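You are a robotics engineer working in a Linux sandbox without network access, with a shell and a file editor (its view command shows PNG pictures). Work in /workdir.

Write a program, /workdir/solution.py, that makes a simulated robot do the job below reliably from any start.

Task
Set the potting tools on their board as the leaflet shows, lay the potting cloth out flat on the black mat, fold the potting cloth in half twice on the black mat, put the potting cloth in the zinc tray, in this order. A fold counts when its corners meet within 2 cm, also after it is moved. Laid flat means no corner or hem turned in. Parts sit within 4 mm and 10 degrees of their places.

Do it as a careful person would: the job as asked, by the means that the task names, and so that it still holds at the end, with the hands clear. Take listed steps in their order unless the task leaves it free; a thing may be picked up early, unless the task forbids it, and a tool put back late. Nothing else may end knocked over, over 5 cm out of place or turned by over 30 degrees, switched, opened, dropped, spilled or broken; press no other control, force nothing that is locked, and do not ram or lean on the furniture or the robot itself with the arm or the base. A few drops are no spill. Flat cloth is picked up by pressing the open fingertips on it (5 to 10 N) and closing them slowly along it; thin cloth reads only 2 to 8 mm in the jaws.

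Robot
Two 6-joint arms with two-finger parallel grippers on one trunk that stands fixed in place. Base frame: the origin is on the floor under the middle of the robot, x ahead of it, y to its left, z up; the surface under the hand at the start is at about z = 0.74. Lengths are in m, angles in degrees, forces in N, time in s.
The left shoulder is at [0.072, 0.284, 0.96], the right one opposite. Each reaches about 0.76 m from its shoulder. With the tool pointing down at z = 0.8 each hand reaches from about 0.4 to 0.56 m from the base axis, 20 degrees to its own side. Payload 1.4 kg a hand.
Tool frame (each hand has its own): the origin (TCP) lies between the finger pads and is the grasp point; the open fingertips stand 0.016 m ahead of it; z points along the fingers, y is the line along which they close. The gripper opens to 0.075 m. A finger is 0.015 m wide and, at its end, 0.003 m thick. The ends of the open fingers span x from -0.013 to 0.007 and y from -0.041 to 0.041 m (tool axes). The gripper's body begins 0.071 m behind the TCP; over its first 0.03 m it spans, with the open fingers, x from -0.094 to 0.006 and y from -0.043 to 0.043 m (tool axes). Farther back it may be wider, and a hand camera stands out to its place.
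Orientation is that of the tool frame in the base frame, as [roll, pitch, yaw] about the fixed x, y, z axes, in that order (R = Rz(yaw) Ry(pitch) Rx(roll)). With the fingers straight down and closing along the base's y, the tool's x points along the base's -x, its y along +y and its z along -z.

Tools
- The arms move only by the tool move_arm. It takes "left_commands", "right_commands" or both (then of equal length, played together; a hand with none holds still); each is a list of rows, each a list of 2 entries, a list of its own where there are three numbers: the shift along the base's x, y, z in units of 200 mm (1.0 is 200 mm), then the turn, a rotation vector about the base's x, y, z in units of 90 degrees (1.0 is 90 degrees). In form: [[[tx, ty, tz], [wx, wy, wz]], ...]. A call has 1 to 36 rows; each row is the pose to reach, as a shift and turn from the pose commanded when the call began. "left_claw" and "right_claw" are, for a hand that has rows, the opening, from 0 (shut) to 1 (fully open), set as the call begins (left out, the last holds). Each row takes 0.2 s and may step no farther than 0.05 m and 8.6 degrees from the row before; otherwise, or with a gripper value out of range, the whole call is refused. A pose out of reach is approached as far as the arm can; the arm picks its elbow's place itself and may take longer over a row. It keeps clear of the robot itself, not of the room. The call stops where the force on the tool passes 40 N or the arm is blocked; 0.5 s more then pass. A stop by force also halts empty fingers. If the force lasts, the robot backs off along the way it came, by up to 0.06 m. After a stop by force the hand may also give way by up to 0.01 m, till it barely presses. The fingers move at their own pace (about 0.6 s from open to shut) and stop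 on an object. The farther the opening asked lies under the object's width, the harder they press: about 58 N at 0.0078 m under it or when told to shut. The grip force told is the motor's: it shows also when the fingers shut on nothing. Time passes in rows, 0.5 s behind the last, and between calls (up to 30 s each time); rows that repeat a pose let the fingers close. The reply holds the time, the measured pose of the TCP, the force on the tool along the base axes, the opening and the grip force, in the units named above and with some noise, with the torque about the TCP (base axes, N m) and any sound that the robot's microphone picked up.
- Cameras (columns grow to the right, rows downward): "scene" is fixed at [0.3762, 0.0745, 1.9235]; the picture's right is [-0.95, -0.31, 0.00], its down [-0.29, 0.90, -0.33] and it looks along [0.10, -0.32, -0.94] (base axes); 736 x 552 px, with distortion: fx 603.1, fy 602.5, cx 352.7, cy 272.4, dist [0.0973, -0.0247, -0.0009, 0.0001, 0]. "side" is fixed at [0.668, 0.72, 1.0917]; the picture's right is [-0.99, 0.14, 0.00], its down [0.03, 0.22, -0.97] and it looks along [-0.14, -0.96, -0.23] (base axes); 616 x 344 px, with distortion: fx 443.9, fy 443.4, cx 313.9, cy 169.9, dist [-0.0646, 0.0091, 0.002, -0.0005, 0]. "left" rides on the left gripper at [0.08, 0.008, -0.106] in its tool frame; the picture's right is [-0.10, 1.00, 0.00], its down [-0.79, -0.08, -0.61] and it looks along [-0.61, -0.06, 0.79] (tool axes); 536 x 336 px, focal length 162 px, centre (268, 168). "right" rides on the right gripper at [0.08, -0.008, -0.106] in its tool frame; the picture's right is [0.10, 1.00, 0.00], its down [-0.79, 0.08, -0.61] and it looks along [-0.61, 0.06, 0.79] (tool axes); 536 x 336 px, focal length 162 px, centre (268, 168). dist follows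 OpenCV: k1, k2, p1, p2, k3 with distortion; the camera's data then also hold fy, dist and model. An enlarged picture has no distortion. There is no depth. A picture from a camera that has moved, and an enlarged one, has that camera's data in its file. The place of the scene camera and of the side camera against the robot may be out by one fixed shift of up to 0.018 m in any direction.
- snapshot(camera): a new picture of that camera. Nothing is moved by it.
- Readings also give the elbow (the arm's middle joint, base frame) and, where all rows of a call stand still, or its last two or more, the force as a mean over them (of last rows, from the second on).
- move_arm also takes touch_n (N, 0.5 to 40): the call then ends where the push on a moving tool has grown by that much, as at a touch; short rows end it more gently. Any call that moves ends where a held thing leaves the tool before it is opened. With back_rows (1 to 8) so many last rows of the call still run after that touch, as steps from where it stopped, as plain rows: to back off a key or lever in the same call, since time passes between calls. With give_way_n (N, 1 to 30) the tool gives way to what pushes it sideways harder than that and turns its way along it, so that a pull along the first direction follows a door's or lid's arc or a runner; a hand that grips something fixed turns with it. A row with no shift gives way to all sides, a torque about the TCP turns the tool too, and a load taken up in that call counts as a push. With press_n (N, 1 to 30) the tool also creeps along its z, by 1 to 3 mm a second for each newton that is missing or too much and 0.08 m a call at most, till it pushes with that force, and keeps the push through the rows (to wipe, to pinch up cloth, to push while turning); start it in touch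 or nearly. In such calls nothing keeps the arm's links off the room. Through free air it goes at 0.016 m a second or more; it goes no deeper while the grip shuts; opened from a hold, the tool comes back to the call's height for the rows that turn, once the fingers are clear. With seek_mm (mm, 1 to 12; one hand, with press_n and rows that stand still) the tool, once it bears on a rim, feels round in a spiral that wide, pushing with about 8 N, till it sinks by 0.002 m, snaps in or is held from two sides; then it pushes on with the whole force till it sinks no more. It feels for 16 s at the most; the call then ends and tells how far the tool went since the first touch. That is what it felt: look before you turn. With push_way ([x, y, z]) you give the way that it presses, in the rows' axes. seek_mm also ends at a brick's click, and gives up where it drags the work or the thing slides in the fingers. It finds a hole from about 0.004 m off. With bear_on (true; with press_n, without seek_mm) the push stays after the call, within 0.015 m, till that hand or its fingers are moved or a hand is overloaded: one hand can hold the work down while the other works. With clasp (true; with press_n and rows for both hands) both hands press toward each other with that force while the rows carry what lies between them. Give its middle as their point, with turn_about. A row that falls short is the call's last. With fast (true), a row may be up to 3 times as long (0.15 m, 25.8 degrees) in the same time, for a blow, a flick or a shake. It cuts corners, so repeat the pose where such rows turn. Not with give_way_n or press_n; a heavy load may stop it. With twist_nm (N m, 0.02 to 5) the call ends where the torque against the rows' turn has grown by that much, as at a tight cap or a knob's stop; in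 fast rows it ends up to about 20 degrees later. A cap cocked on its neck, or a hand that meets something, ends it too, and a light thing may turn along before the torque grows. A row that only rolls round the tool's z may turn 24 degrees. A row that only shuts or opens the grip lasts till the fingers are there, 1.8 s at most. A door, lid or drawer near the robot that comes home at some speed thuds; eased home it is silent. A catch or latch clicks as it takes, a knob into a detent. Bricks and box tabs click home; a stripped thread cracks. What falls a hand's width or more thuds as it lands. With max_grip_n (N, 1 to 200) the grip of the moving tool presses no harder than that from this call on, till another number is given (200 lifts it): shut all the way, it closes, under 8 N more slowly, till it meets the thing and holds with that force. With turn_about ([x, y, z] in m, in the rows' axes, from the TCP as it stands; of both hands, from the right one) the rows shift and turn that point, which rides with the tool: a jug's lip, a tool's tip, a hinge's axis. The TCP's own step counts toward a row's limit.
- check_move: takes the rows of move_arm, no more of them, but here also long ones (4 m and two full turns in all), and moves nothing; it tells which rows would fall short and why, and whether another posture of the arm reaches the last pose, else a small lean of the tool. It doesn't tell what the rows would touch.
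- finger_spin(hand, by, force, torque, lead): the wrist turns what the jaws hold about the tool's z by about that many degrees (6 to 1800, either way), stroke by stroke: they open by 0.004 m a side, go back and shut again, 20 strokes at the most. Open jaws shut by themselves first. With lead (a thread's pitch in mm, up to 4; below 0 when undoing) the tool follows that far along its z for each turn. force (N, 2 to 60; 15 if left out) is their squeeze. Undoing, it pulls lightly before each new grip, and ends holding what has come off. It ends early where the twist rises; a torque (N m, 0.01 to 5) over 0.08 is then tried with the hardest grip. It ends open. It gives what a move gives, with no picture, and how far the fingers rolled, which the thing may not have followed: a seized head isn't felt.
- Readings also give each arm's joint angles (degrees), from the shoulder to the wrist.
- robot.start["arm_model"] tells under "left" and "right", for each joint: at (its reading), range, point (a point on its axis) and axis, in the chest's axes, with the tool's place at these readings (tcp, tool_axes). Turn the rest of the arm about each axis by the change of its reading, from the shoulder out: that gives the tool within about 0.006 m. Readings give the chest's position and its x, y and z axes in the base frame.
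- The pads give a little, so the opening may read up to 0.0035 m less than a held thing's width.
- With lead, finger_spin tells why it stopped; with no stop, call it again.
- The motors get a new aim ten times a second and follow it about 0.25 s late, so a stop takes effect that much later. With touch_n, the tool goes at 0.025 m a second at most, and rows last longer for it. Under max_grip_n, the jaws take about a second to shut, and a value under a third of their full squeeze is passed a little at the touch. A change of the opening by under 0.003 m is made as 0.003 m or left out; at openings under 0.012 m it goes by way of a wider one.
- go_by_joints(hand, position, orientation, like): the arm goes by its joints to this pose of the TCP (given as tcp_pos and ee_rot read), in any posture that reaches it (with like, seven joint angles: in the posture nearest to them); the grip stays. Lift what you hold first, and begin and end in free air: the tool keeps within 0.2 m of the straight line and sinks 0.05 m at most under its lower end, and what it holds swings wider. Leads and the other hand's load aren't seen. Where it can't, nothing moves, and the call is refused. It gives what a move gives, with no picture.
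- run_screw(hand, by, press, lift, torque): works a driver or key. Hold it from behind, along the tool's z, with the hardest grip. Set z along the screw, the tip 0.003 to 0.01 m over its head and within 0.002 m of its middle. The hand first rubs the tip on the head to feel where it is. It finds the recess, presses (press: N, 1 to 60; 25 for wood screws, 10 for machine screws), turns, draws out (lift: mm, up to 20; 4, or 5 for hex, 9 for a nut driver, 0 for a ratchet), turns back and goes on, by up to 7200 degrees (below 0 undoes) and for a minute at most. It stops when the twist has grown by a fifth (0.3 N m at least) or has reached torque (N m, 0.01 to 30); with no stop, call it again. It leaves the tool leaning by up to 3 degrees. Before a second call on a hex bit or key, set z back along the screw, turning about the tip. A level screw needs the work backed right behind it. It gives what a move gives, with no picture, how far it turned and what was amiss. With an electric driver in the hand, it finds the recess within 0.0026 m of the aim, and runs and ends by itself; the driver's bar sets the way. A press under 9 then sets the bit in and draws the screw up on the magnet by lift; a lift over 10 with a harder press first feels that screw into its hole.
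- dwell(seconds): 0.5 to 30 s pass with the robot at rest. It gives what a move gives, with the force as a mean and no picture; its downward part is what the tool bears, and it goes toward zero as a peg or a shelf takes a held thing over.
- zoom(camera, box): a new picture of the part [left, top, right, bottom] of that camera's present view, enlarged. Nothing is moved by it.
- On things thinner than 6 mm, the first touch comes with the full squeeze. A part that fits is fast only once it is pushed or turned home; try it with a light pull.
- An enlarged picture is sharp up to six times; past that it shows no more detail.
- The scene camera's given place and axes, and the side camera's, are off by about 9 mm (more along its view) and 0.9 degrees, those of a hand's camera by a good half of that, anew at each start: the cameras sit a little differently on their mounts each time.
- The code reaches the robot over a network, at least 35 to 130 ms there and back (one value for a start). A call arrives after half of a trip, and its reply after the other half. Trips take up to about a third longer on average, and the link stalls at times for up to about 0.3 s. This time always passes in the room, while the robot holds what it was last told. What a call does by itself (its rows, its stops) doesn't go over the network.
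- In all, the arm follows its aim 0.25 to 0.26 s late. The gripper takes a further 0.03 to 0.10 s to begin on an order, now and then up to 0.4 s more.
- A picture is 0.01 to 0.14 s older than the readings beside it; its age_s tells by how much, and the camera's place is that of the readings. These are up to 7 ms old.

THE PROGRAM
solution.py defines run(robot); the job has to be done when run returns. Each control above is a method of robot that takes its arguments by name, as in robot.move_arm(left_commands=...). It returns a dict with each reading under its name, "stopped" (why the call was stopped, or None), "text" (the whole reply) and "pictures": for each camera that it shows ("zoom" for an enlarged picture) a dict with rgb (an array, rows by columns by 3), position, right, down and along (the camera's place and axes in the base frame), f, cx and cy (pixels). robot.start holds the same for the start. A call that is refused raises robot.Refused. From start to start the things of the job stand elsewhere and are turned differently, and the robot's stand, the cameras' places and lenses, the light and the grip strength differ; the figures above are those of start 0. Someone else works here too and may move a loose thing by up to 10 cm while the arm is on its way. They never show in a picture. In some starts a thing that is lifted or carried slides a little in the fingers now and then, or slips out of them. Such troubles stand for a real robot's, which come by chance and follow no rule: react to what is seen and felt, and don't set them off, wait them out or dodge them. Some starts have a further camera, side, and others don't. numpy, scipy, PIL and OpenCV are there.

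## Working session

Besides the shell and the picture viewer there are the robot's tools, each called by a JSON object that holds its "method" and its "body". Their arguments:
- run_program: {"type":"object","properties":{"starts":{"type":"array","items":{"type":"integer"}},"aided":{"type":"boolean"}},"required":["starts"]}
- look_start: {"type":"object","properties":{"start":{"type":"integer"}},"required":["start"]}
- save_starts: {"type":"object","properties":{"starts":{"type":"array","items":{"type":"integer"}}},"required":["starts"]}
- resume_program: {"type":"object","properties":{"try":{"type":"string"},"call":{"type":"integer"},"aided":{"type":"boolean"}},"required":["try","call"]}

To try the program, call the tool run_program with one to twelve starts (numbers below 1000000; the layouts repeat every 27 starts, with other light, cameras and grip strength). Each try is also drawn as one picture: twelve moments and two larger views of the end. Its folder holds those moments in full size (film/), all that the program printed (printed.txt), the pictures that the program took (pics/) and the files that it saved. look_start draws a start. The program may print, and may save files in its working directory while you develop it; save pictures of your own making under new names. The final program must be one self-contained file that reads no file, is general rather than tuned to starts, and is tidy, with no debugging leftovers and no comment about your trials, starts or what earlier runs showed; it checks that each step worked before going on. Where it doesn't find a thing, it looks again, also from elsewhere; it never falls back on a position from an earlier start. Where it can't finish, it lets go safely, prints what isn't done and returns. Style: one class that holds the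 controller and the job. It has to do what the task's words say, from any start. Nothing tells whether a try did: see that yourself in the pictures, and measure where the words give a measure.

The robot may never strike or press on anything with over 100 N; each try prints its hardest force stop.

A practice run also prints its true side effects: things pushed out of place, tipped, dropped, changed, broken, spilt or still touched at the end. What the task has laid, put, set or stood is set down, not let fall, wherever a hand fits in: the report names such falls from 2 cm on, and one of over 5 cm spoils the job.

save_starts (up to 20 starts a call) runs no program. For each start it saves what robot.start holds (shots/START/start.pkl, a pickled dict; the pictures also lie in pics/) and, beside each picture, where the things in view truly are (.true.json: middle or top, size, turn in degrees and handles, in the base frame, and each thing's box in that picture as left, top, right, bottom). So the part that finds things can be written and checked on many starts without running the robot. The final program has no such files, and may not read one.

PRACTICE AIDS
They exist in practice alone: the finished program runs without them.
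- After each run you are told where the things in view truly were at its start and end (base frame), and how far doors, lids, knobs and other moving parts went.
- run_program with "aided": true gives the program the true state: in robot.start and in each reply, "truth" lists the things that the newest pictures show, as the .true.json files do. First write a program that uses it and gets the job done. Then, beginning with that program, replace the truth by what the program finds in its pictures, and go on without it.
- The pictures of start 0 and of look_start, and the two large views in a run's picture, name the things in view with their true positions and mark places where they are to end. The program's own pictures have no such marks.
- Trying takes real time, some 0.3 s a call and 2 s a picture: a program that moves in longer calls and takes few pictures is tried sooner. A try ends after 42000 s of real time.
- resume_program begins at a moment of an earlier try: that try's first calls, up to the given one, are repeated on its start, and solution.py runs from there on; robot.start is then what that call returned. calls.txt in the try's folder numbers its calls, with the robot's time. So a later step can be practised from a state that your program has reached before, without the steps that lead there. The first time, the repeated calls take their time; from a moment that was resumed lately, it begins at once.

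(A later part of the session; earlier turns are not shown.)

```bash
cd /workdir && cat src/q_fold.py
```

```text
    # ------------------------------------------------------------ folding

    def footprint_costs(self, ground, middles, u, half):
        """How unfit the mat is for a rectangle of cloth at these middles, with its first half size along u."""
        shape = box_grid((0, 0), half, 0.02)[:, :2] @ np.array([u, across(u)])
        return map_value(ground, ground.cost, np.asarray(middles)[..., None, :] + shape).mean(-1)

    def crease_grips(self, view, corners, sides, insets):
        """The ways for two hands to pinch a crease that runs from the middle of one of these sides to the opposite one."""
        halves, grips = (corners + np.roll(corners, -1, 0)) / 2, []
        for k in sides:
            u = unit(halves[k] - halves[k - 2])
            left, right = inset_point(view, halves[k], -u, insets[k]), inset_point(view, halves[k - 2], u, insets[k - 2])
            poses, cost = self.pinch_pair({"left": left, "right": right}, dict.fromkeys(HANDS, heading(across(u))), FOLD_GAP)
            grips.append(NS(u=u, middle=(left + right) / 2, reach=norm(left - right) / 2, poses=poses, cost=cost, inner={}))
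        return [grip for grip in grips if grip.cost < 50]

    def first_grips(self, view):
        return self.crease_grips(view, hem_corners(view), range(4), [HEM_INSET] * 4)

    def strip_grips(self, view, strip):
        """The ways to pinch the strip across its middle, each with the inner pinch that the hand at the open edge makes first."""
        grips, rest = self.crease_grips(view, strip.corners, (0, 2), (HEM_INSET, 0.0, RIDGE_INSET, 0.0)), RIDGE_INSET - OPEN_INSET
        for grip in grips:
            hand = min(HANDS, key=lambda h: SIDE[h] * grip.u @ strip.facing)
            grip.inner, grip.middle, grip.reach = {hand: grip.poses[hand]}, grip.middle + SIDE[hand] * grip.u * rest / 2, grip.reach + rest / 2
            T, cost = self.pinch_options(hand, grip.middle + SIDE[hand] * grip.u * grip.reach, heading(across(grip.u)), RIDGE_GAP, 0.0)
            cost += (50 * (T[:, :3, 1] @ grip.poses[hand][:3, 1] < 0)
                     + 2 * crowding(self.arms_apart({hand: T, OTHER[hand]: grip.poses[OTHER[hand]][None]}, FOLD_GAP)))
            grip.poses[hand], grip.cost = T[cost.argmin()], 0.3 * grip.cost + cost.min()
        return [grip for grip in grips if grip.cost < 50]

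    def fold_places(self, grips, run, sequel):
        """Where cloth that hangs from its crease may be laid after such a run, best first; sequel(way) rates the way that the crease comes to face."""
        ground, middles, places = self.ground_costs(), box_grid(self.mat[:2, 3], (0.14, 0.14), 0.014)[:, :2], []
        for grip, side in itertools.product(grips, (1, -1)):
            way, width = side * across(grip.u), grip.reach + HEM_INSET + 0.01
            cost = (grip.cost + sequel(way) + 8 * self.footprint_costs(ground, middles, grip.u, (width, HALF_SIDE / 2 + 0.015))
                    + 0.15 * self.footprint_costs(ground, middles - way * (run - 0.1), grip.u, (width, 0.02)) + np.linalg.norm(middles - grip.middle, axis=1))
            for h in HANDS:
                end = middles + SIDE[h] * grip.u * grip.reach + way * (HALF_SIDE / 2 - RIDGE)
                last, first = (np.linalg.norm(p - SHOULDER[h][:2], axis=1) for p in (end, end - way * (run - 0.02)))
                cost = cost + (8 * np.maximum(last - 0.5, 0) + 8 * np.maximum(first - 0.6, 0) + 8 * np.maximum(0.26 - np.minimum(last, first), 0)
                               + 15 * np.maximum(0.06 - map_value(ground, ground.room, end), 0))
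            places += [NS(cost=float(cost[k]), grip=grip, way=way, middle=middles[k]) for k in np.argsort(cost)[[0, 8, 30, 80]]]
        return sorted(places, key=lambda place: place.cost)

    def plan_folds(self, grips, route, sequel, closed=(0, 0)):
        """Ways to lift the cloth by its crease and lay it down along a route, with its closed edge the higher one; best first."""
        found, (backs, heights, tilts, slants) = [], np.array([(0, HALF_SIDE + 0.032, 0, 0), *route]).T
        for place in self.fold_places(grips, backs[1], sequel):
            grip = place.grip
            middles = np.c_[place.middle + np.outer(HALF_SIDE / 2 - RIDGE - backs, place.way), MAT_Z + heights]
            middles[0, :2] = grip.middle
            arms = grip.reach * np.c_[np.outer(np.cos(slants), grip.u), np.sin(slants) * np.sign(grip.u @ closed)]
            turns = [turn(tilt * lift_to(across(place.way), 0.0)) for tilt in tilts]
            place.plans, effort = self.plan_routes(grip.poses, {h: middles + SIDE[h] * arms for h in HANDS},
                                                   {h: [R @ grip.poses[h][:3, :3] for R in turns] for h in HANDS}, creased=True)
            place.parts = (grip.cost, place.cost, effort)  # DEV
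            place.cost += 0.2 * effort
            found += [place] if effort < 50 else []
            if len(found) == 6:
                break
        return sorted(found, key=lambda place: place.cost)

    def to_tray(self):
        return unit(self.tray[:2, 3] - self.mat[:2, 3])

    def hover_for(self, grip):
        for hand, T in grip.poses.items():
            if norm(self.where(hand) - shifted(T, 0.06 * UP)) > 0.1:
                self.travel(hand, shifted(T, 0.06 * UP), FOLD_GAP, still=2)

    def corner_rise(self, corners, k):
        """How high a corner stands: seen at a slant from the nearer hand, it juts out over the hem that runs across the view."""
        hand = min(HANDS, key=lambda h: norm(self.tip(h)[:2] - corners[k]))
        sight = lift_to(corners[k], MAT_Z) - (self.where(hand) @ MOUNT[hand])[:3, 3]
        hem, out = sorted((unit(corners[k] - corners[k - i]) for i in (1, 3)), key=lambda u: u @ sight[:2])
        near = self.look_at_cloth(hand, corners[k] - 0.04 * hem - 0.015 * out, 0.08)
        if near is None:
            return 0.0
        along, beyond = np.array([-hem, out]) @ (near.outline[plan_sample(near, near.unknown, near.outline[None])[0] == 0] - corners[k]).T
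        tip, rest = along < 0.035, (along > 0.045) & (beyond > -0.03)
        dev_near(self, near, None, corners[k])  # DEV
        if min(tip.sum(), rest.sum()) < 10:
            return 0.0
        return (beyond[tip].max() - np.median(beyond[rest])) / max(out @ sight[:2] / -sight[2] - 0.4, 0.4)

    def first_folds(self, view):
        """Ways to make the first fold, best first. A corner that stands up is best put in the lower layer, where it is held down."""
        corners, grips = hem_corners(view), self.first_grips(view)
        self.hover_for(min(grips, key=lambda grip: grip.cost))
        rises = np.array([self.corner_rise(corners, k) for k in range(4)])
        dev_rises(self, corners, rises)  # DEV
        return self.plan_folds(grips, FIRST_FOLD, lambda way: 150 * np.clip(rises - 0.007, 0, 0.02) @ ((corners - view.middle) @ way < 0)
                               - 0.2 * way @ self.to_tray())

    def second_folds(self, view, strip):
        return self.plan_folds(self.strip_grips(view, strip), SECOND_FOLD,
                               lambda way: 0.5 * way[0] - 0.3 * unit(way + strip.facing) @ self.to_tray(), strip.facing)

    def strip_places(self, middles, yaws, margin):
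        """The best few of these middles for the strip's second fold, for each of the ways that it may face; with their costs."""
        ground, places = self.ground_costs(), []
        reach = np.max([np.linalg.norm(middles - SHOULDER[h][:2], axis=1) for h in HANDS], 0)
        for facing in map(direction, yaws):
            cost = (6 * self.footprint_costs(ground, middles, facing, (HALF_SIDE / 2 + 0.01, HALF_SIDE + 0.01))
                    - 0.3 * facing @ self.to_tray() + 1.5 * facing[0] ** 2 + 5 * np.maximum(reach - 0.46, 0))
            for k in np.argsort(cost)[:25:8]:
                points = middles[k] + np.outer([HALF_SIDE / 2 - HEM_INSET, RIDGE_INSET - HALF_SIDE / 2 + margin], facing)
                grip = 0.6 * min(self.pinch_pair(dict(zip(HANDS, points[::s])), dict.fromkeys(HANDS, heading(across(facing))), FOLD_GAP)[1] for s in (1, -1))
                places.append(NS(cost=cost[k] + grip, middle=middles[k], yaw=heading(facing), grip=grip))
        return sorted(places, key=lambda place: place.cost)

    def steer_strip(self, strip, places):
        """Draws the strip by a corner, as the first of the strokes that bring it at the least cost to a good one of these places."""
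        ground, counts = self.ground_costs(), (17, 17, 49)
        origin, steps = np.r_[self.mat[:2, 3] - 0.16, heading(strip.facing) - 2.4], np.array([0.02, 0.02, 0.1])
        states = np.vstack([origin + steps * np.indices(counts).reshape(3, -1).T, [*strip.middle, heading(strip.facing)]])
        points = placed(np.array([flat_pose(x, y, 0.0, yaw) for x, y, yaw in states]), box_grid((0, 0), (HALF_SIDE / 2, HALF_SIDE), 0.06))
        lying = 0.1 * map_value(ground, ground.cost, points).mean(1) + 2.5 * np.maximum(0.02 - map_value(ground, ground.free, points).min(1), 0)
        amiss = np.min([0.15 * place.cost + 2 * np.maximum(np.abs(wrap(states[:, 2] - place.yaw)) - 0.05, 0)
                        + 4 * np.maximum(np.linalg.norm(states[:, :2] - place.middle, axis=1) - 0.02, 0)
                        for place in places if place.cost < places[0].cost + 0.5], 0)
        *tips, after = strip_pulls(states)
        reach = np.min([np.max([np.linalg.norm(p[..., :2] - SHOULDER[h][:2], axis=2) for p in tips], 0) for h in HANDS], 0)
        effort = 0.04 + np.interp(reach, [0.58, 0.62, 0.64], [0, 0.03, 3])
        effort += sum(map_value(ground, 3 * np.maximum(0.03 - ground.room, 0) + 0.03 * ground.cost, p) for p in tips)
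        cells, value = np.moveaxis((after - origin) / steps, 2, 0), lying + amiss
        for _ in range(7):
            ratings = effort + ndimage.map_coordinates(value[:-1].reshape(counts), cells, order=1, mode="nearest")
            value = lying + np.minimum(amiss, ratings.min(1))
        return any(self.draw_cloth(tips[0][-1, k, :2], (tips[1] - tips[0])[-1, k, :2]) for k in np.argsort(ratings[-1])[:25])

    def arrange_strip(self, closed):
        """Turns and straightens the strip until both hands can take it across its middle; gives the view and the strip, or None."""
        places = self.strip_places(box_grid(self.mat[:2, 3], (0.14, 0.14), 0.014)[:, :2], heading(closed) + np.radians(range(-120, 121, 10)), 0.004)
        for attempt in range(16):
            view = self.cloth_in_sight()
            strip = view and oblong(view, closed)
            if not strip or not 0.4 < view.share < 0.56:
                return None
            closed, short = strip.facing, CLOTH_SIDE + 0.003 - strip.sides[[0, 2]]
            here, best = self.strip_places(strip.middle[None], [heading(closed)], 0.0)[0], places[0]
            flaw = max(*short, *strip.ragged[[0, 2]], 0.7 * strip.skew)
            dev_strip(self, view, strip, flaw, here, best)  # DEV
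            if attempt == 15 and flaw < 0.02:
                return view, strip
            if flaw < 0.035 and (here.grip > best.grip + 1.2 or here.cost > best.cost + 0.7 + 0.03 * attempt ** 2):
                self.steer_strip(strip, places)
            elif flaw > 0.008 + 0.0004 * attempt:
                k = 2 * int(short.argmax())
                ends = sorted(((k, k + 1), (k + 1, k)), key=lambda e: (strip.corners[e[0]] - strip.corners[e[1]]) @ (strip.middle - best.middle))
                any(self.draw_cloth(strip.corners[i] + 0.04 * unit(strip.middle - strip.corners[i]) + 0.01 * unit(strip.corners[3 - i] - strip.corners[i]),
                                    (0.015 + flaw) * unit(strip.corners[i] - strip.corners[other])) for i, other in ends)
            else:
                return view, strip
        return None

    def grip_ridge(self, hand, T):
        """Brings the parted fingers, clear of the mat, to a pose astride a ridge of cloth and shuts them; tells whether they hold two layers."""
        self.follow({hand: [shifted(T, 0.001 * UP)]}, 0.015)
        self.settle(hand, T, 0.002, 2)
        self.work_jaws([hand], 0, 2, max_grip_n=25)
        log('   ridge', hand, self.gap(hand))  # DEV
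        return self.gap(hand) > TWO_LAYERS

    def pinch_strip(self, poses, inner):
        """Takes both layers of the strip. Only a pinch at its closed edge raises both, so the other hand follows that ridge outward."""
        (hand, T), = inner.items()
        first = OTHER[hand]
        if not self.pinch({first: poses[first]}, FOLD_GAP, 0.03, 0.003):
            return False
        self.follow({hand: [shifted(T, 0.045 * UP)]}, claws={hand: RIDGE_GAP})
        self.settle(hand, shifted(T, 0.045 * UP), 0.002, 2)
        if not self.grip_ridge(hand, shifted(T, 0.005 * UP)):
            lifted = self.where(first)
            self.follow({first: [lifted, shifted(lifted, 0.025 * UP)], hand: [shifted(T, 0.005 * UP)] * 2}, 0.01, claws={hand: RIDGE_GAP})
            self.grip_ridge(hand, shifted(T, 0.003 * UP))
            self.follow({first: [lifted]}, 0.015)
        if self.gap(hand) < TWO_LAYERS:
            return False
        self.follow({hand: [shifted(T, 0.03 * UP), shifted(T, 0.01 * UP)]}, 0.015)
        self.work_jaws([hand], 0.022)
        return self.grip_ridge(hand, shifted(poses[hand], 0.007 * UP))

    def aim_fold(self, view, places):
        """Takes the hands over the crease for the first passable place and aims them by their own cameras; gives that place, or None."""
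        for place in places:
            grip = place.grip
            self.hover_for(grip)
            if self.passable({h: [T, *place.plans[h]] for h, T in grip.poses.items()}):
                dev_place(self, place)  # DEV
                shifts = {h: self.cloth_shift(h, view, apply(T, FINGERTIP)[:2]) for h, T in grip.poses.items()}
                if any(shift is None for shift in shifts.values()):
                    break
                grip.poses = {h: shifted(T, lift_to(shifts[h], 0.0)) for h, T in grip.poses.items()}
                grip.inner = {h: shifted(T, lift_to(sum(shifts.values()) / 2, 0.0)) for h, T in grip.inner.items()}
                return place
        return None

    def fold(self, place):
        """Pinches the crease with both hands, lifts the cloth and lays it at a place; tells whether they held it all the way."""
        grip = place.grip
        held = self.pinch_strip(grip.poses, grip.inner) if grip.inner else self.pinch(grip.poses, FOLD_GAP, 0.012, 0.003)
        dev_ridge(self, None, place, None)  # DEV
        if not held or max(map(self.gap, HANDS)) > WAD:
            self.let_go(HANDS, FOLD_GAP)
            return False
        held = not self.follow(place.plans, 0.03, free=False) and all(map(self.holds_cloth, HANDS))
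        dev_laid(self)  # DEV
        self.release_crease(HANDS)
        return held

    def release_crease(self, hands):
        """Opens a little and draws the fingers back off the crease."""
        if max(self.tip(h)[2] for h in hands) > MAT_Z + 0.03:
            return self.put_down()
        self.work_jaws(hands, 0.016)
        back = {h: shifted(self.where(h), 0.004 * UP - 0.035 * self.where(h)[:3, 2]) for h in hands}
        return self.follow({h: [T, shifted(T, 0.05 * UP)] for h, T in back.items()}, 0.02, still=0)

    def fold_once(self):
        """Lays the cloth out flat and folds it in half; gives the way that the crease faces, or None."""
        for _ in range(4):
            view = self.lay_flat()
            if view is None:
                break
            dev_stage(self, 'flat')  # DEV
            place = self.aim_fold(view, self.first_folds(view))
            if place and self.fold(place):
                return place.way
        return None

    def fold_again(self, closed):
        """Folds the strip, whose crease faces this way, in half; gives the ways that both creases face, or None.

        A pinch that fails has shifted one layer on the other, so there is no second one."""
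        dev_stage(self, 'fold1', closed)  # DEV
        for _ in range(3):
            view, strip = self.arrange_strip(closed) or (None, None)
            if strip is None:
                break
            dev_stage(self, 'strip', strip.facing)  # DEV
            closed, place = strip.facing, self.aim_fold(view, self.second_folds(view, strip))
            if place:
                return (closed, place.way) if self.fold(place) else None
        return None

    # ------------------------------------------------------------ taking the folded cloth to the tray

    def aim_packet(self, creases):
        """Turns the folded cloth until its closed corner points at the tray; gives how it lies then, or None if it is not folded."""
        for attempt in range(5):
            packet = folded_packet(self.cloth_in_sight(), creases)
            if packet is None:
                break
            swing = wrap(heading(self.tray[:2, 3] - packet.middle) - heading(sum(packet.creases)))
            dev_packet(self, packet.view, packet, swing)  # DEV
            if abs(swing) < 0.3 or attempt == 4:
                break
            swing = next((s for s in np.clip(swing, -1.4, 1.4) * np.array([1, 0.6, 0.3]) if self.draw_cloth(packet.middle, np.zeros(2), s, WIDE_GAP)), 0.0)
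            creases = turned(packet.creases, 0.55 * swing)
        return packet

    def plan_tow(self, point, inward, by):
        """How one hand, tilted toward the folded cloth, takes its crease at a point and tows it, low, over the rim into the tray.

        Where the tray is far off, the hand turns on the way and keeps to the tray's near side."""
        best = NS(cost=math.inf)
        for swing, tilt, hand in itertools.product((0.0, 0.3, -0.3, 0.6, -0.6), (0.7, 0.45, 0.15), HANDS):
            end = point + by - 0.05 * abs(swing) * unit(point + by - SHOULDER[hand][:2])
            route = [*lift_to([point + 0.04 * unit(by), end - 0.03 * unit(by)], MAT_Z + TOW_HEIGHT), lift_to(end, TRAY_Z + 0.009)]
            poses, costs = self.pinch_options(hand, point, heading(inward), TOW_GAP, 0.0, [pose(p=0.03 * UP - 0.03 * tilt * inward)],
                                              MAT_Z + 0.005 + 0.01 * tilt, tilt * np.cross(inward, UP))
            costs += 6 * abs(swing) + 7 * (0.7 - tilt) + 50 * (lowest(poses, TOW_GAP, 0.025) < MAT_Z + 0.006)
            for half in np.split(np.arange(len(poses)), 2):
                k = half[costs[half].argmin()]
                if costs[k] < min(best.cost, 50):
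                    axes = [turn(s * swing * UP) @ poses[k, :3, :3] for s in (0, 1, 1)]
                    plans, cost = self.plan_routes({hand: poses[k]}, {hand: route}, {hand: axes}, creased=True)
                    if cost < 50 and costs[k] + 0.2 * cost < best.cost:
                        best = NS(cost=costs[k] + 0.2 * cost, hand=hand, pose=poses[k], plans=plans, run=0.025 * tilt, swing=swing)
        return best

    def scoop(self, hand, T, inward, run):
        """Slides the parted fingers this far inward round a crease and shuts them, lower and deeper where they miss a layer."""
        for depth in (0.0, 0.005):
            goal = shifted(T, depth * (inward - 0.4 * UP))
            before = shifted(goal, -run * inward)
            self.work_jaws([hand], TOW_GAP)
            for station, step in ((shifted(before, 0.025 * UP), 0.02), (before, 0.012), (goal, 0.008)):
                self.follow({hand: [station]}, step)
                self.settle(hand, station, 0.002, 2)
            self.work_jaws([hand], 0, 2, max_grip_n=25)
            log('   tow grip', self.gap(hand), np.round((self.tip(hand) - apply(goal, FINGERTIP)) * 1e3, 1)); dev_scoop(self, hand)  # DEV
            if self.gap(hand) > 0.004:
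                break

    def tow(self, packet, aside, attempt):
        """Takes the folded cloth this far from its closed corner and tows it into the tray; gives the ways that its creases face then, or None.

        The first attempts leave off sooner where the hand's camera or the jaws raise a doubt."""
        k = int((packet.corners[1] - packet.corners[0]) @ packet.creases[0] > 0)
        apex, along, back = packet.corners[k], packet.corners[1 - k] - packet.corners[k], packet.corners[3 - k] - packet.corners[k]
        point = apex + unit(back) * np.clip(norm(back) - HALF_SIDE + RIDGE - 0.008, 0.004, 0.012) + aside * unit(along)
        by, inward = self.tray[:2, 3] - packet.middle, lift_to(unit(across(along) * (across(along) @ back)), 0.0)
        plan = self.plan_tow(point, inward, by + 0.015 * unit(by))
        log('   tow', plan.cost, plan.cost < 50 and (plan.hand, plan.run), 'size', packet.sides)  # DEV
        if plan.cost >= 50:
            self.draw_cloth(apex + 0.07 * unit(packet.middle - apex), 0.09 * unit(unit(by) * (norm(by) > 0.4) + 0.5 * unit(-apex)), gap=RIDGE_GAP)
            return None
        hand = plan.hand
        self.travel(hand, shifted(plan.pose, 0.05 * UP), RIDGE_GAP, still=2)
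        shift = self.cloth_shift(hand, packet.view, point)
        if shift is None and attempt == 0:
            return None
        self.scoop(hand, plan.pose if shift is None else shifted(plan.pose, lift_to(shift / 2, 0.0)), inward, plan.run)
        if self.gap(hand) < (TWO_LAYERS if attempt < 4 else ONE_LAYER):
            self.let_go([hand], RIDGE_GAP)
            return None
        self.follow(plan.plans, 0.025, free=False)
        dev_laid(self)  # DEV
        held = self.holds_cloth(hand)
        self.release_crease([hand])
        return turned(packet.creases, plan.swing * held)

    def settle_in_tray(self, creases):
        """Slides the folded cloth off the tray's rim, square into its middle; gives how it lies once it is inside, or None."""
        for attempt in range(4):
            self.park()
            self.track_furniture(self.picture("scene"))
            packet = folded_packet(self.look_at_cloth("scene", self.tray[:2, 3], 0.3), creases)
            if packet is None:
                break
            margin = (TRAY_HALF - np.abs(apply(inverse(self.tray), lift_to(packet.view.outline, TRAY_Z))[:, :2])).min()
            dev_tray(self, packet, margin)  # DEV
            if margin > (0.026, 0.016, 0.008, 0.004)[attempt]:
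                return packet
            if attempt == 3 or norm(packet.middle - self.tray[:2, 3]) > 0.11:
                break
            swing = 0.8 * ((heading(self.tray[:, 0]) - heading(packet.facing) + math.pi / 4) % (math.pi / 2) - math.pi / 4)
            self.draw_cloth(packet.middle, self.tray[:2, 3] - packet.middle, swing, WIDE_GAP, TRAY_Z + 0.002)
            creases = turned(packet.creases, 0.55 * swing)
        return None

    def stow_cloth(self, creases, slip):
        """Brings the folded cloth, whose creases face these ways, into the tray; tells whether it lies there with no more slip than this."""
        dev_stage(self, 'fold2', creases)  # DEV
        if dev_redo(self): return False  # DEV
        for attempt, aside in enumerate((0.03, 0.03, 0.03, 0.045, 0.06, 0.03, 0.045)):
            packet = self.aim_packet(creases)
            if packet is None or (attempt == 0 and packet.slip > slip):
                break
            creases = self.tow(packet, aside, attempt)
            stowed, creases = creases and self.settle_in_tray(creases), creases or packet.creases
            if stowed:
                return stowed.slip <= slip
        return False
```

```bash
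cd /workdir && cat src/p_cloth.py
```

```text
    # ------------------------------------------------------------ handling the cloth

    def look_at_cloth(self, name="scene", near=None, half=0.36):
        """The cloth as a camera shows it round the mat or round a place, or None."""
        grid = lift_to(plan_points(self.mat[:2, 3] if near is None else near, half), MAT_Z + 0.002)
        cam = self.zoom_on(name, grid[::len(grid) - 1, ::len(grid) - 1].reshape(-1, 3))
        hidden = cam.covered.astype(np.uint8)
        paint_hull(hidden, cam, apply(self.board, box_corners([0, 0, -0.01], [*BOARD_HALF + 0.003, 0.011])))
        for part in [s for parts in self.item_solids().values() for s in parts]:
            paint_hull(hidden, cam, apply(part.T, box_corners([0, 0, 0], part.half + part.radius * np.array([1, 1, 0]))))
        pixels = project(cam, grid)
        tones, unknown = sample(cam.tones, pixels), (sample(hidden, pixels) > 0) | ~in_view(cam, pixels)
        unknown[[0, -1]] = unknown[:, [0, -1]] = True
        x, y, _ = np.moveaxis(apply(inverse(self.table_frame()), grid), 2, 0)
        unknown |= (x < -MAT_HALF[0] - 0.012) | (np.abs(y) > TABLE_END) | ((x > LEAFLET_FOOT[0]) & (y > LEAFLET_FOOT[1]))
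        on_mat = (np.abs(apply(inverse(self.mat), grid)[..., :2]) < MAT_HALF).all(2)
        bare = on_mat & ~unknown & (tones[..., 0] - tones[..., 1] < 0.13)
        if bare.sum() > 2000:
            tones[..., :2] -= np.median(tones[bare], 0)[:2] - 0.02
        view = cloth_view(grid[0, 0, :2], tones, unknown, near)
        if view: view.rgb = sample(cam.rgb, pixels); view.tones = tones; view.unk = unknown  # DEV
        return view

    def pinch_options(self, hand, point, along, gap, play=0.2, moves=(), height=MAT_Z, tilt=(0, 0, 0)):
        """Tool poses that set both fingertips on the mat, closing about along a heading, and can go on by these moves; and their costs."""
        options = [(off, hand_axes(along + off + side, lean)) for off in np.unique([-play, 0, play])
                   for side in (-math.pi / 2, math.pi / 2) for lean in np.radians(np.arange(-28, 41, 4))]
        T = tip_poses(turn(tilt) @ np.array([R for _, R in options]), lift_to(point, height))
        slack, room = self.pose_quality(hand, T, gap, skip=("table", OTHER[hand]))
        for move in [pose(p=0.05 * UP), *moves]:
            slack = np.minimum(slack, self.angles_for(hand, move @ T)[1])
        return T, (3 * np.abs([off for off, _ in options]) + 4 * (1 + T[:, 2, 2]) + 4 * np.maximum(0.25 - slack, 0)
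                   + 60 * np.maximum(0.025 - room, 0) + 50 * ((slack < 0.03) | (room < 0.006)))

    def pinch_pair(self, points, along, gap, play=0.0):
        """Poses for both hands to pinch at their points side by side, and their cost."""
        (A, a), (B, b) = (self.pinch_options(h, points[h], along[h], gap, play) for h in HANDS)
        i, k = np.unravel_index(np.argsort(a[:, None] + b, axis=None)[:1300], (len(a), len(b)))
        cost = a[i] + b[k]
        if cost[0] < 50:
            cost += 2 * crowding(self.arms_apart({"left": A[i], "right": B[k]}, gap))
        return {"left": A[i[cost.argmin()]], "right": B[k[cost.argmin()]]}, float(cost.min())

    def work_jaws(self, hands, gap, rows=1, **options):
        """Sets the opening while the arms keep their aim."""
        call = {}
        for h in hands:
            call[h + "_commands"], call[h + "_claw"] = [[[0, 0, 0], [0, 0, 0]]] * rows, min(1.0, gap / FULL_GAP)
        self.reading = self.robot.move_arm(**call, **options)
        for h in hands:
            self.aim_lost[h] = bool(self.aim_lost[h] or self.reading["stopped"] or "press_n" in options)

    def push(self, hands, force):
        """Options of a move that keep the fingertips pressed straight down."""
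        return {"press_n": force, "push_way": unit(sum(unit(give(h, self.motor_angles(h))[1]) for h in hands)).tolist()}

    def touch_down(self, poses, gap, force, within=0.01):
        """Sets the open fingertips on the cloth, this near their places along the closing line, and presses; tells whether they got there."""
        aims = dict(poses)
        for _ in range(3):
            if self.follow({h: [shifted(T, z * UP) for z in (0.027, 0.02, 0.014)] for h, T in aims.items()}, 0.025):
                return False
            if max(self.settle(h, shifted(T, 0.014 * UP), 0.0015, 2) for h, T in aims.items()) > 0.015:
                return False
            self.follow({h: [shifted(T, 0.001 * UP)] for h, T in aims.items()}, 0.006, free=False, still=1)
            misses = {h: (self.tip(h) - apply(poses[h], FINGERTIP)) * [1, 1, 0] for h in aims}
            aims = {h: shifted(T, -0.7 * misses[h]) for h, T in aims.items() if abs(misses[h] @ T[:3, 1]) > within}
            if not aims:
                break
            log('   again', {h: np.round(misses[h] * 1e3, 1) for h in aims})  # DEV
        self.press(poses, gap, force)
        return True

    def press(self, poses, gap, force):
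        """Presses down the fingertips that stand at these poses."""
        self.trail = [{h: self.tip(h) for h in poses}]  # DEV
        angles = {h: self.angles_for(h, shifted(self.where(h), np.clip(T[2, 3] - 0.001 - self.where(h)[2, 3], -0.004, 0) * UP))[0] for h, T in poses.items()}
        self.play({h: [q + force * give(h, q)[0]] for h, q in angles.items()})
        self.work_jaws(poses, gap, 2, **self.push(poses, force))
        self.trail.append({h: self.tip(h) for h in poses})  # DEV

    def gather(self, hands):
        """Shuts the pressing fingers slowly along the cloth."""
        for grip in (6, 25):
            self.work_jaws(hands, 0, max_grip_n=grip, **self.push(hands, PINCH_FORCE))

    def pinch(self, poses, gap, lift=0.025, within=0.01):
        """Pinches the cloth up with one or both hands; tells whether they hold it."""
        if not self.touch_down(poses, gap, PINCH_FORCE, within):
            return False
        self.gather(poses)
        self.trail.append({h: self.tip(h) for h in poses})  # DEV
        if lift:
            self.follow({h: [shifted(self.where(h), lift * UP)] for h in poses}, 0.015)
        for h, T in poses.items(): log('   pinch', h, 'lean', round(np.degrees(np.arccos(-T[2, 2]))), self.gap(h), np.round((np.array([t[h] for t in self.trail]) - apply(T, FINGERTIP)) * 1e3).astype(int).tolist())  # DEV
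        return all(map(self.holds_cloth, poses))

    def stroke(self, hand, T, by, gap, swing=0.0):
        """Presses the fingertips on the cloth and draws it along the mat, turning it as well; they go on by what they still lack."""
        if self.travel(hand, shifted(T, 0.05 * UP), gap, still=0) or not self.touch_down({hand: T}, gap, 3):
            return
        axes, start, by = self.where(hand)[:3, :3], self.tip(hand), lift_to(by, 0.0)
        self.aim[hand], done, wanted = self.motor_angles(hand), np.zeros(4), np.r_[by - min(0.006, norm(by)) * unit(by), swing]
        for _ in range(3):
            count = math.ceil(max(norm((wanted - done)[:3]) / 0.01 + 0.4, abs(wanted[3] - done[3]) / 0.07))
            steps = np.linspace(done, wanted, count + 1)[1:]
            path = tip_poses(np.array([turn(angle * UP) @ axes for angle in steps[:, 3]]), start + steps[:, :3])
            stopped, rest = self.play({hand: list(self.angles_for(hand, path)[0])}, **self.push([hand], 3)), start + by - self.tip(hand)
            self.trail.append({hand: self.tip(hand)})  # DEV
            if stopped or rest @ unit(by) < 0.007:
                break
            done, wanted = wanted, wanted + np.r_[0.9 * rest[:2], 0, 0]
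        self.follow({hand: [shifted(self.where(hand), 0.05 * UP)]}, 0.02, still=0)
        log('   stroke', hand, np.round(by * 1e3), round(np.degrees(swing)), np.round((np.array([t[hand] for t in self.trail[1:]]) - apply(T, FINGERTIP)) * 1e3).astype(int).tolist())  # DEV

    def holds_cloth(self, hand):
        return ONE_LAYER < self.gap(hand) < 0.03

    def cloth_shift(self, hand, view, point):
        """How far the cloth round a point lies from where a view showed it, as a hand's camera sees it; None if it is not that cloth."""
        near = self.look_at_cloth(hand, point, 0.06)
        if near is None:
            return None
        known = (near.unknown == 0).astype(np.float32)
        wider = plan_sample(view, view.red, plan_points(point, 0.082))
        scores = np.nan_to_num(cv2.matchTemplate(wider, near.red, cv2.TM_CCOEFF_NORMED, mask=known), posinf=0, neginf=0)
        scores = cv2.resize(scores, None, fx=4, fy=4, interpolation=cv2.INTER_CUBIC)
        shift = 0.022 - ((np.array(cv2.minMaxLoc(scores)[3]) + 0.5) / 4 - 0.5) * PLAN_STEP
        log('   shift', hand, np.round(shift * 1e3, 1), '%.2f' % scores.max(), 'known %.2f' % known.mean()); dev_near(self, near, view, point)  # DEV
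        return shift if scores.max() > 0.6 and np.abs(shift).max() < 0.021 else None

    def let_go(self, hands, gap=0.04):
        self.work_jaws(hands, gap)
        self.follow({h: [shifted(self.where(h), 0.07 * UP)] for h in hands}, 0.025, still=0)

    def stretch(self, longest):
        """Draws the hands apart until the cloth between them is taut; gives the length that it has between them."""
        poses = {h: self.where(h) for h in HANDS}
        span = self.tip("left") - self.tip("right")
        wanted = reached = norm(span)
        while wanted < longest and wanted - reached < 0.02 and all(map(self.holds_cloth, HANDS)):
            wanted += 0.03
            self.follow({h: [shifted(poses[h], SIDE[h] * unit(span) * (wanted - norm(span)) / 2)] for h in HANDS}, 0.02, free=False)
            reached = norm(self.tip("left") - self.tip("right"))
        log('   stretch %.3f -> %.3f %.3f' % (norm(span), wanted, reached), self.gap('left'), self.gap('right'))  # DEV
        return reached - 0.6 * (wanted - reached)

    # ------------------------------------------------------------ laying the cloth down

    def ground_costs(self):
        """Maps of the places round the mat: how unfit each is for the cloth, and the room that a hand and a hem have there."""
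        grid = box_grid(self.mat[:2, 3], (0.6, 0.6), 0.01, MAT_Z + 0.008)
        parts = self.furniture()
        tall = [s for group in self.item_solids().values() for s in group if s.half[2] > 0.015]

        def away(solids, z=0.0):
            return np.min([distance_to(s, grid + z * UP) for s in solids] + [np.ones(len(grid))], 0)

        def within(distance, margin):
            return np.clip(1 - distance / margin, 0, 1)

        off_mat, tray = distance_to(solid(self.mat, (*MAT_HALF, 0.1)), grid), [solid(self.tray, (*TRAY_HALF, TRAY_RIM))]
        platform = away([solid(pose(p=PLATFORM[0]), PLATFORM[1] + [0, 0, 0.1])])
        front = apply(inverse(self.table_frame()), grid)[:, 0] + MAT_HALF[0] + 0.012
        cost = (np.clip(off_mat / 0.015 + 0.5, 0, 1) + 8 * np.maximum(off_mat, 0) + 6 * within(away(tray), 0.015)
                + 15 * within(away(parts["board"]), 0.02) + 15 * within(away(tall), 0.06) + 6 * within(platform, 0.02)
                + 6 * within(away(parts["leaflet"], 0.03), 0.02) + 4 * within(front, 0.01))
        room = np.min([away(tray + parts["board"]), away(tall) - 0.03, platform - 0.02, front + 0.01], 0)
        free = np.min([away(tray + parts["board"]), away(tall) - 0.03, away(parts["leaflet"], 0.03), front + 0.045], 0)
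        return NS(origin=grid[0, :2], cost=cost.reshape(121, 121), room=room.reshape(121, 121), free=free.reshape(121, 121))

    def lay_options(self, hands, span, outline, drag, central=False):
        """Places to lay the cloth, best first. The hands end a span apart; outline(s) is the cloth's half width s behind them."""
        ground, (behind, widths) = self.ground_costs(), np.array(outline).T
        s = np.linspace(behind[0], behind[-1], 13)
        shape = np.array([(-b, w * k) for b, w in zip(s, np.interp(s, behind, widths)) for k in np.linspace(-1, 1, 13)])
        trail = shape[-13:] - [drag, 0]
        middles = box_grid(self.mat[:2, 3], (0.15, 0.15), 0.01)[:, :2]
        options = []
        for way in heading(self.mat[:, 0]) + np.radians(np.arange(0, 360, 10)):
            m = direction(way)
            axes, fronts = np.array([m, across(m)]), middles + m * behind[-1] / 2
            aim = self.mat[:2, 3] + 0.015 * m if central else [self.mat[0, 3] - 0.02, 0.0]
            common = (map_value(ground, ground.cost, fronts[:, None] + shape @ axes).mean(1)
                      + 0.04 * map_value(ground, ground.cost, fronts[:, None] + trail @ axes).mean(1)
                      + 0.3 * np.abs(middles - aim).sum(1))
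            for side in (1, -1) if len(hands) == 2 else (0,):
                if side * m[0] < -0.2:
                    continue
                cost, ends = common + abs(side) * (1 - side * m[0]) * (0.5 - 0.4 * side * m[0]), {}
                for h in hands:
                    ends[h] = fronts + side * SIDE[h] * across(m) * span / 2
                    last, first = (np.linalg.norm(p - SHOULDER[h][:2], axis=1) for p in (ends[h], ends[h] - m * behind[-1]))
                    cost = cost + (4 * np.maximum(last - 0.63, 0) + 20 * np.maximum(last - 0.68, 0) + 6 * np.maximum(0.2 - last, 0)
                                   + 3 * np.maximum(first - 0.63, 0) + 20 * np.maximum(first - 0.72, 0) + 6 * np.maximum(0.19 - first, 0)
                                   + 12 * np.maximum(0.03 - map_value(ground, ground.room, ends[h]), 0))
                k = cost.argmin()
                options.append(NS(cost=float(cost[k]), way=m, side=side, ends={h: ends[h][k] for h in hands}))
        return sorted(options, key=lambda o: o.cost)

    def lay_down(self, options, length, grips):
        """Trails the hanging cloth of this length onto the mat at the first place that the arms can serve; gives that place."""
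        starts, platform = {h: self.where(h) for h in grips}, solid(pose(p=PLATFORM[0]), PLATFORM[1] + [0, 0, 1])
        for option, drag in [(o, d) for o in options[:4] for d in (0.07, 0.035, 0.0)] + [(o, 0.0) for o in options[4:12]]:
            steps = [(-length - drag - 0.015, length + 0.035, 0, 0), (-length - drag + 0.125, length - 0.04, 0, 0), *LANDING]
            routes, axes, aside = {}, {}, across(option.way)
            for h, grip in grips.items():
                upright = turn(UP * (heading(-option.way) - grip.inward)) @ grip.pose[:3, :3]
                routes[h] = [lift_to(option.ends[h] + s * option.way + pull * option.side * SIDE[h] * aside, MAT_Z + z) for s, z, pull, _ in steps]
                axes[h] = [turn(-tilt * lift_to(aside, 0.0)) @ upright for *_, tilt in steps]
            if any(distance_to(platform, route[0]) < 0.025 for route in routes.values()):
                continue
            plans, cost = self.plan_routes(starts, routes, axes)
            if cost < 50 and self.passable(plans):
                log('   lay', 'way %.0f' % np.degrees(heading(option.way)), 'cost %.2f %.1f' % (option.cost, cost), 'drag', drag, 'len %.2f' % length, list(option.ends.values()))  # DEV
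                self.follow(plans, 0.03, free=False)
< truncated lines 218-316 >
...dle) @ across(unit(span)) * (-1 if overturn else 1)
        width = norm(self.tip("left") - self.tip("right"))
        first = self.lay_options(HANDS, 0.3, [(-0.045, 0.17), (0.33, HALF_SIDE)], 0.07)[0]
        line = first.ends["left"] - first.ends["right"]
        over = (first.ends["left"] + first.ends["right"]) / 2 - 0.18 * first.way
        up = {h: np.r_[self.tip(h)[:2] + 0.3 * (view.middle - middle), MAT_Z + 0.16] for h in HANDS}
        high = {h: np.r_[over + SIDE[h] * unit(line) * max(width, min(width + 0.04, 0.2)) / 2, MAT_Z + 0.41] for h in HANDS}
        swing = turn([0, 0, wrap(heading(line) - heading(span))])
        if not self.carry({h: [up[h], high[h]] for h in HANDS}, {h: [held[h].pose[:3, :3], swing @ held[h].pose[:3, :3]] for h in HANDS}):
            log('   NO LIFT')  # DEV
            return None
        width = self.stretch(0.47)
        if not all(map(self.holds_cloth, HANDS)):
            return None
        dev_hang(self)  # DEV
        length = float(np.interp(width, [0.2, 0.3, 0.37, 0.43], [0.39, 0.33, 0.315, 0.29]))
        outline = [(-0.02, width / 2 + 0.02), (length, min(width / 2 + 0.05, HALF_SIDE))]
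        options = sorted(self.lay_options(HANDS, width, outline, 0.07, 0.32 < width < 0.38), key=lambda o: o.cost + 1.0 * (o.side * body < -0.04))
        log('   flip', round(body, 3), options[0].side)  # DEV
        for side in (options[0].side, -options[0].side):
            for h in HANDS:
                held[h].inward = heading(span) + side * math.pi / 2
            laid = self.lay_down([o for o in options if o.side == side], length, held)
            if laid:
                return laid
        return None

    def put_down(self, gap=0.04):
        """Brings whatever cloth the hands still hold down to the mat, and lets go."""
        hands = [h for h in HANDS if self.gap(h) < 0.03 and not self.parked(h)]
        for _ in range(3):
            high = [h for h in hands if self.holds_cloth(h) and self.tip(h)[2] > MAT_Z + 0.03]
            if high:
                inward = self.mat[:2, 3] - np.mean([self.tip(h)[:2] for h in high], 0)
                log('   put down', high)  # DEV
                any(self.carry({h: [np.r_[self.tip(h)[:2] + s * inward, MAT_Z + 0.015]] for h in high}, free=False) for s in (0.7, 1.0, 0.3, 0.0))
        if hands:
            self.let_go(hands, gap)

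    def fetch_edge(self, grips):
        """Strokes a spot that is to be held but lies too far off nearer; tells whether it did."""
        return any(norm(grip.point - grip.spot) > 0 and self.draw_cloth(grip.spot + 0.008 * across(grip.along), grip.point - grip.spot, gap=0.035)
                   for grip in grips.values())

    def spread_once(self, view, grips, overturn):
        """Takes the cloth by its edge, with both hands or one, and lays it down anew; gives the way that its free side trails."""
        held = {}
        for hand in grips:
            grip = self.take_edge(hand, grips[hand])
            if grip is not None:
                held[hand] = grip
                if len(held) < len(grips):
                    self.carry({hand: [self.tip(hand) + lift_to(0.015 * unit(grips[OTHER[hand]].point - grip.point), 0.0)]}, still=0)
        laid = self.lay_from_both_hands(view, held, overturn) if len(held) == 2 else None
        holding = [h for h in held if self.holds_cloth(h)]
        if len(holding) == 1 and (self.tip(holding[0])[2] > MAT_Z + 0.08 or view.share < 0.5 or len(grips) == 1):
            self.work_jaws([OTHER[holding[0]]], PINCH_GAP)
            self.park([OTHER[holding[0]]])
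            laid = self.lay_from_one_hand(holding[0], held[holding[0]])
        self.put_down()
        return -laid.way if laid else np.zeros(2)

    # ------------------------------------------------------------ smoothing the cloth

    def cloth_in_sight(self):
        """The cloth, wherever it lies on the table, as the scene camera shows it or else a hand's; or None."""
        self.park()
        self.track_furniture(self.picture("scene"))
        looks = [("scene", middle) for middle in (None, *apply(self.table_frame(), [[0, 0.4, 0], [0, -0.4, 0]])[:, :2])]
        for camera, middle in itertools.chain(looks, ((hand, None) for hand in self.lookouts())):
            view = self.look_at_cloth(camera, middle)
            if view is not None and view.share > 0.08:
                cut_off = view.mask[[3, -4]].any() or view.mask[:, [3, -4]].any()
                return cut_off and self.look_at_cloth(camera, view.middle) or view
        return None

    def crease_trouble(self):
        """For shifts and turns of the outspread cloth from the mat's pose: how hard it is for both hands to pinch a crease there or close by."""
        ticks, costs = (np.linspace(-0.06, 0.06, 7),) * 2 + (np.linspace(-0.2, 0.2, 5),), []
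        for *by, swing in itertools.product(*ticks):
            ways = [u for u in map(direction, heading(self.mat[:, 0]) + swing + np.arange(4) * math.pi / 2) if u[1] > 0.3]
            costs.append(min(self.pinch_pair({h: self.mat[:2, 3] + by + SIDE[h] * (HALF_SIDE - HEM_INSET) * u for h in HANDS},
                                             dict.fromkeys(HANDS, heading(across(u))), FOLD_GAP)[1] for u in ways))
        trouble = ndimage.uniform_filter(np.clip(np.reshape(costs, (7, 7, 5)) - 1.2, 0, 3), (3, 3, 1), mode="nearest")
        return interpolate.RegularGridInterpolator(ticks, trouble, bounds_error=False, fill_value=3.0)

    def best_square(self, corners):
        """The corners of the nearest good place on the mat for the outspread cloth."""
        ground, middle = self.ground_costs(), corners.mean(0)
        yaw = heading(sum(direction(heading(c - middle) - k * math.pi / 2) for k, c in enumerate(corners)))
        middles, options = box_grid(self.mat[:2, 3], (0.08, 0.08), 0.008)[:, :2], []
        for swing in np.radians(np.arange(-44, 45, 4)):
            askew = (yaw + swing - heading(self.mat[:, 0])) % (math.pi / 2) - math.pi / 4
            overhang = np.abs((middles - self.mat[:2, 3]) @ self.mat[:2, :2]).max(1) + HALF_SIDE * (1 + abs(askew)) - MAT_HALF[0]
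            cost = (8 * self.footprint_costs(ground, middles, direction(yaw + swing + math.pi / 4), (HALF_SIDE + 0.01,) * 2)
                    + 3 * self.crease_trouble(lift_to(middles - self.mat[:2, 3], askew)) + 50 * np.maximum(overhang, 0)
                    + np.linalg.norm(middles - middle, axis=1) + 0.2 * abs(swing) + 4 * np.maximum(middles[:, 0] - 0.5, 0))
            options.append((cost.min(), middles[cost.argmin()], yaw + swing))
        _, middle, yaw = min(options, key=lambda o: o[0])
        return np.array([middle + CLOTH_SIDE / math.sqrt(2) * direction(yaw + k * math.pi / 2) for k in range(4)])

    def draw_cloth(self, point, by, swing=0.0, gap=STROKE_GAP, height=MAT_Z):
        """Strokes the cloth from a point by a shift and a turn, with the hand that is best for it; tells whether one could."""
        options, moves = [], [flat_pose(*point + s * by, 0.0, s * swing) @ pose(p=-lift_to(point, 0.0)) for s in (0.5, 1.0)]
        for hand, off in itertools.product(HANDS, (0.0, 0.4, -0.4, 0.8, -0.8, 1.2, -1.2)):
            T, cost = self.pinch_options(hand, point, heading(point - SHOULDER[hand][:2]) + math.pi / 2 + off, gap, 0.0, moves, height)
            _, room = self.pose_quality(hand, np.array(moves) @ T[cost.argmin()], gap, ("table", OTHER[hand]))
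            options.append((cost.min() + 0.1 * abs(off) + norm(point - SHOULDER[hand][:2]) + 50 * (room.min() < 0.006), hand, T[cost.argmin()]))
        cost, hand, T = min(options, key=lambda o: o[0])
        if cost < 50:
            self.stroke(hand, T, by, gap, swing)
        return cost < 50

    def unroll(self, state, side, hemmed):
        """Draws the cloth away from a side that is pleated, or rolled under if its hem does not show; tells whether a hand could."""
        a, b, shorts = state.corners[side - 2], state.corners[side - 1], np.maximum(state.short[[side - 3, side - 1]], 0.006)
        ground, out, run = self.ground_costs(), across(unit(a - b)), min((0.015 if hemmed else 0.045) + 1.1 * shorts.max(), 0.135)
        edge, hem = a + (b - a) * (0.2 + 0.6 * shorts[1] / shorts.sum()), np.linspace(a, b, 20)
        ways = sorted((direction(heading(out) + off) for off in (0.0, 0.25, -0.25)),
                      key=lambda way: self.footprint_costs(ground, (a + b) / 2 - HALF_SIDE * out + run * way, out, (HALF_SIDE,) * 2) - 3 * way @ out)
        strokes = [(edge - inset * out, part * run * way) for part in (1.0, 0.75) for inset in (0.035, 0.06, 0.09, 0.12) for way in ways
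                   if map_value(ground, ground.free, hem + (part * run - 0.01) * way).min() > 0]
        return any(map_value(ground, ground.room, point + by) > 0.035 and self.draw_cloth(point, by, gap=WIDE_GAP) for point, by in strokes)

    def draw_corner(self, state, goal, worn):
        """Strokes the corner outward that most needs it, and has been least worn by strokes; gives the wear after that."""
        out = np.array([unit(c - goal.mean(0)) for c in goal])
        hidden = np.maximum(state.missing, np.maximum(state.notches, np.roll(state.notches, 1)))
        short = np.maximum(state.short, 0)
        need = (np.roll(hidden, 2) + 0.5 * hidden + 0.4 * np.maximum(state.slack, 0) + 0.3 * (short + np.roll(short, 1))
                + 0.5 * ((goal - state.corners) * out).sum(1))
        for k in np.argsort(-(need + 0.01) * 0.45 ** worn[state.ranks]):
            by = goal[k] - state.corners[k] + out[k] * min(0.008 + 1.5 * hidden[k - 2], 0.05)
            outward = float(np.clip(by @ out[k], 0.016, 0.08))
            by = outward * out[k] + np.clip(by @ across(out[k]), -outward, outward) * across(out[k])
            point = state.corners[k] - out[k] * (0.036 + state.missing[k])
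            if (state.missing[k] < 0.008 or k == state.missing.argmin()) and self.draw_cloth(point, by):
                return 0.7 * worn + (np.arange(4) == state.ranks[k])
        return worn

    def iron_corner(self, state, k):
        """Sweeps a fingertip outward under a corner that is turned in on top, and presses that flat; tells whether a hand could."""
        out = unit(state.corners[k] - state.middle)
        point, back = state.corners[k] - out * (0.007 + WIDE_GAP / 2), pose(p=lift_to(-out * max(0.065, 2 * state.missing[k] + 0.005), 0.0))
        options = {h: self.pinch_options(h, point, heading(out), WIDE_GAP, 0.5, [back]) for h in HANDS}
        hand = min(HANDS, key=lambda h: options[h][1].min())
        T = options[hand][0][options[hand][1].argmin()]
        T = shifted(T, (lift_to(out, 0.0) - T[:3, 1] * np.sign(T[:2, 1] @ out)) * WIDE_GAP / 2)
        log('   iron', hand, k, '%.1f' % options[hand][1].min())  # DEV
        if options[hand][1].min() >= 50 or self.travel(hand, shifted(back @ T, 0.05 * UP), WIDE_GAP):
            return False
        for goal, step in ((shifted(back @ T, 0.006 * UP), 0.02), (shifted(T, 0.005 * UP), 0.012)):
            self.follow({hand: [shifted(goal, 0.0015 * UP)]}, step)
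            self.settle(hand, goal, 0.002, 2)
        self.follow({hand: [shifted(T, 0.001 * UP)]}, 0.006, free=False)
        self.press({hand: T}, WIDE_GAP, PINCH_FORCE)
        self.let_go([hand], WIDE_GAP)
        return True

    def smooth(self, trailing, strokes):
        """Strokes the cloth outward until it lies square on the mat, or gets no better; gives the last view of it and its state."""
        worn, ironed, unironed, whole, least, pulls = np.zeros(4), np.zeros(4), np.zeros(4), np.zeros(4, bool), [], 0
        for count in range(strokes + 1):
            view = self.cloth_in_sight()
            state = view and squareness(view, heading(self.mat[:, 0]), whole, unironed)
            if not state or not state.outspread or count == strokes:
                break
            whole[state.ranks] = state.missing < FLAT_FLAW
            goal, rolled = self.best_square(state.corners), rolled_side(view, state, trailing)
            astray = np.linalg.norm(goal - state.corners, axis=1).max()
            dev_smooth(self, view, state, astray)  # DEV
            least.append(min(least[-1:] + [max(state.flaw, 0.3 * astray)]))
            if state.flaw < FLAT_FLAW + 0.0002 * count and astray < 0.018 + 0.003 * count and self.first_grips(view):
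                break
            if rolled and pulls < 4 and self.unroll(state, *rolled):
                pulls, trailing = pulls + 1, unit(state.corners[rolled[0]] - state.corners[rolled[0] - 1])
            elif state.short.max() > 0.05 or (count > 4 and least[-1] > 0.85 * least[-6] and state.flaw > 1.4 * FLAT_FLAW):
                break
            else:
                turned_in = state.missing * (np.roll(worn[state.ranks], 2) + ironed[state.ranks] + (count > 5) > 0.4) * (state.short.max() < 0.025)
                k = turned_in.argmax()
                if turned_in[k] > 2 * FLAT_FLAW and ironed[state.ranks[k]] > 1:
                    break
                if turned_in[k] > FLAT_FLAW and ironed[state.ranks[k]] < 2 and self.iron_corner(state, k):
                    ironed[state.ranks[k]] += 1
                    unironed[state.ranks[k]] = max(unironed[state.ranks[k]], turned_in[k])
                else:
                    worn = self.draw_corner(state, goal, worn)
        return view, state

    def lay_flat(self):
        """Lays the cloth out until it lies flat on the mat; gives the view of it, or None.

        A corner that stays turned in can only be ironed out from above, so the cloth is then turned over."""
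        rng, trailing, self.heap = np.random.default_rng(int(self.reading["clock"])), np.zeros(2), []
        stalled, widest, turns, overturn = 0, 0.0, 0, False
        for _ in self.spreads:
            view, state = self.smooth(trailing, 0 if overturn else 20)
            if view is None:
                continue
            overhang = distance_to(solid(self.mat, (*MAT_HALF, 0.1)), lift_to(state.corners, MAT_Z)).max()
            if state.outspread and state.flaw < FLAT_FLAW * min(1.4 + 0.3 * turns, 2.3) and overhang < 0.04 and self.first_grips(view):
                return view
            overturn = not overturn and view.share > 0.93 and state.missing.max() > max(1.4 * FLAT_FLAW, state.short.max())
            changed = stalled == 5 or not widest - 0.25 < view.share < min(widest + 0.04, 0.9)
            stalled, widest = (0, view.share) if changed else (stalled + 1, widest)
            for fetching in (3, 8, 50):
                grips = self.choose_grips(view, trailing, rng, 0.03 + 0.07 * stalled, fetching, stalled < 5 or view.share > 0.68)
                dev_round(self, view, grips); overturn and log('   OVERTURN')  # DEV
                if grips and not self.fetch_edge(grips):
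                    trailing, turns = self.spread_once(view, grips, overturn), turns + overturn
                    break
                view = self.cloth_in_sight() or view
        return None
```

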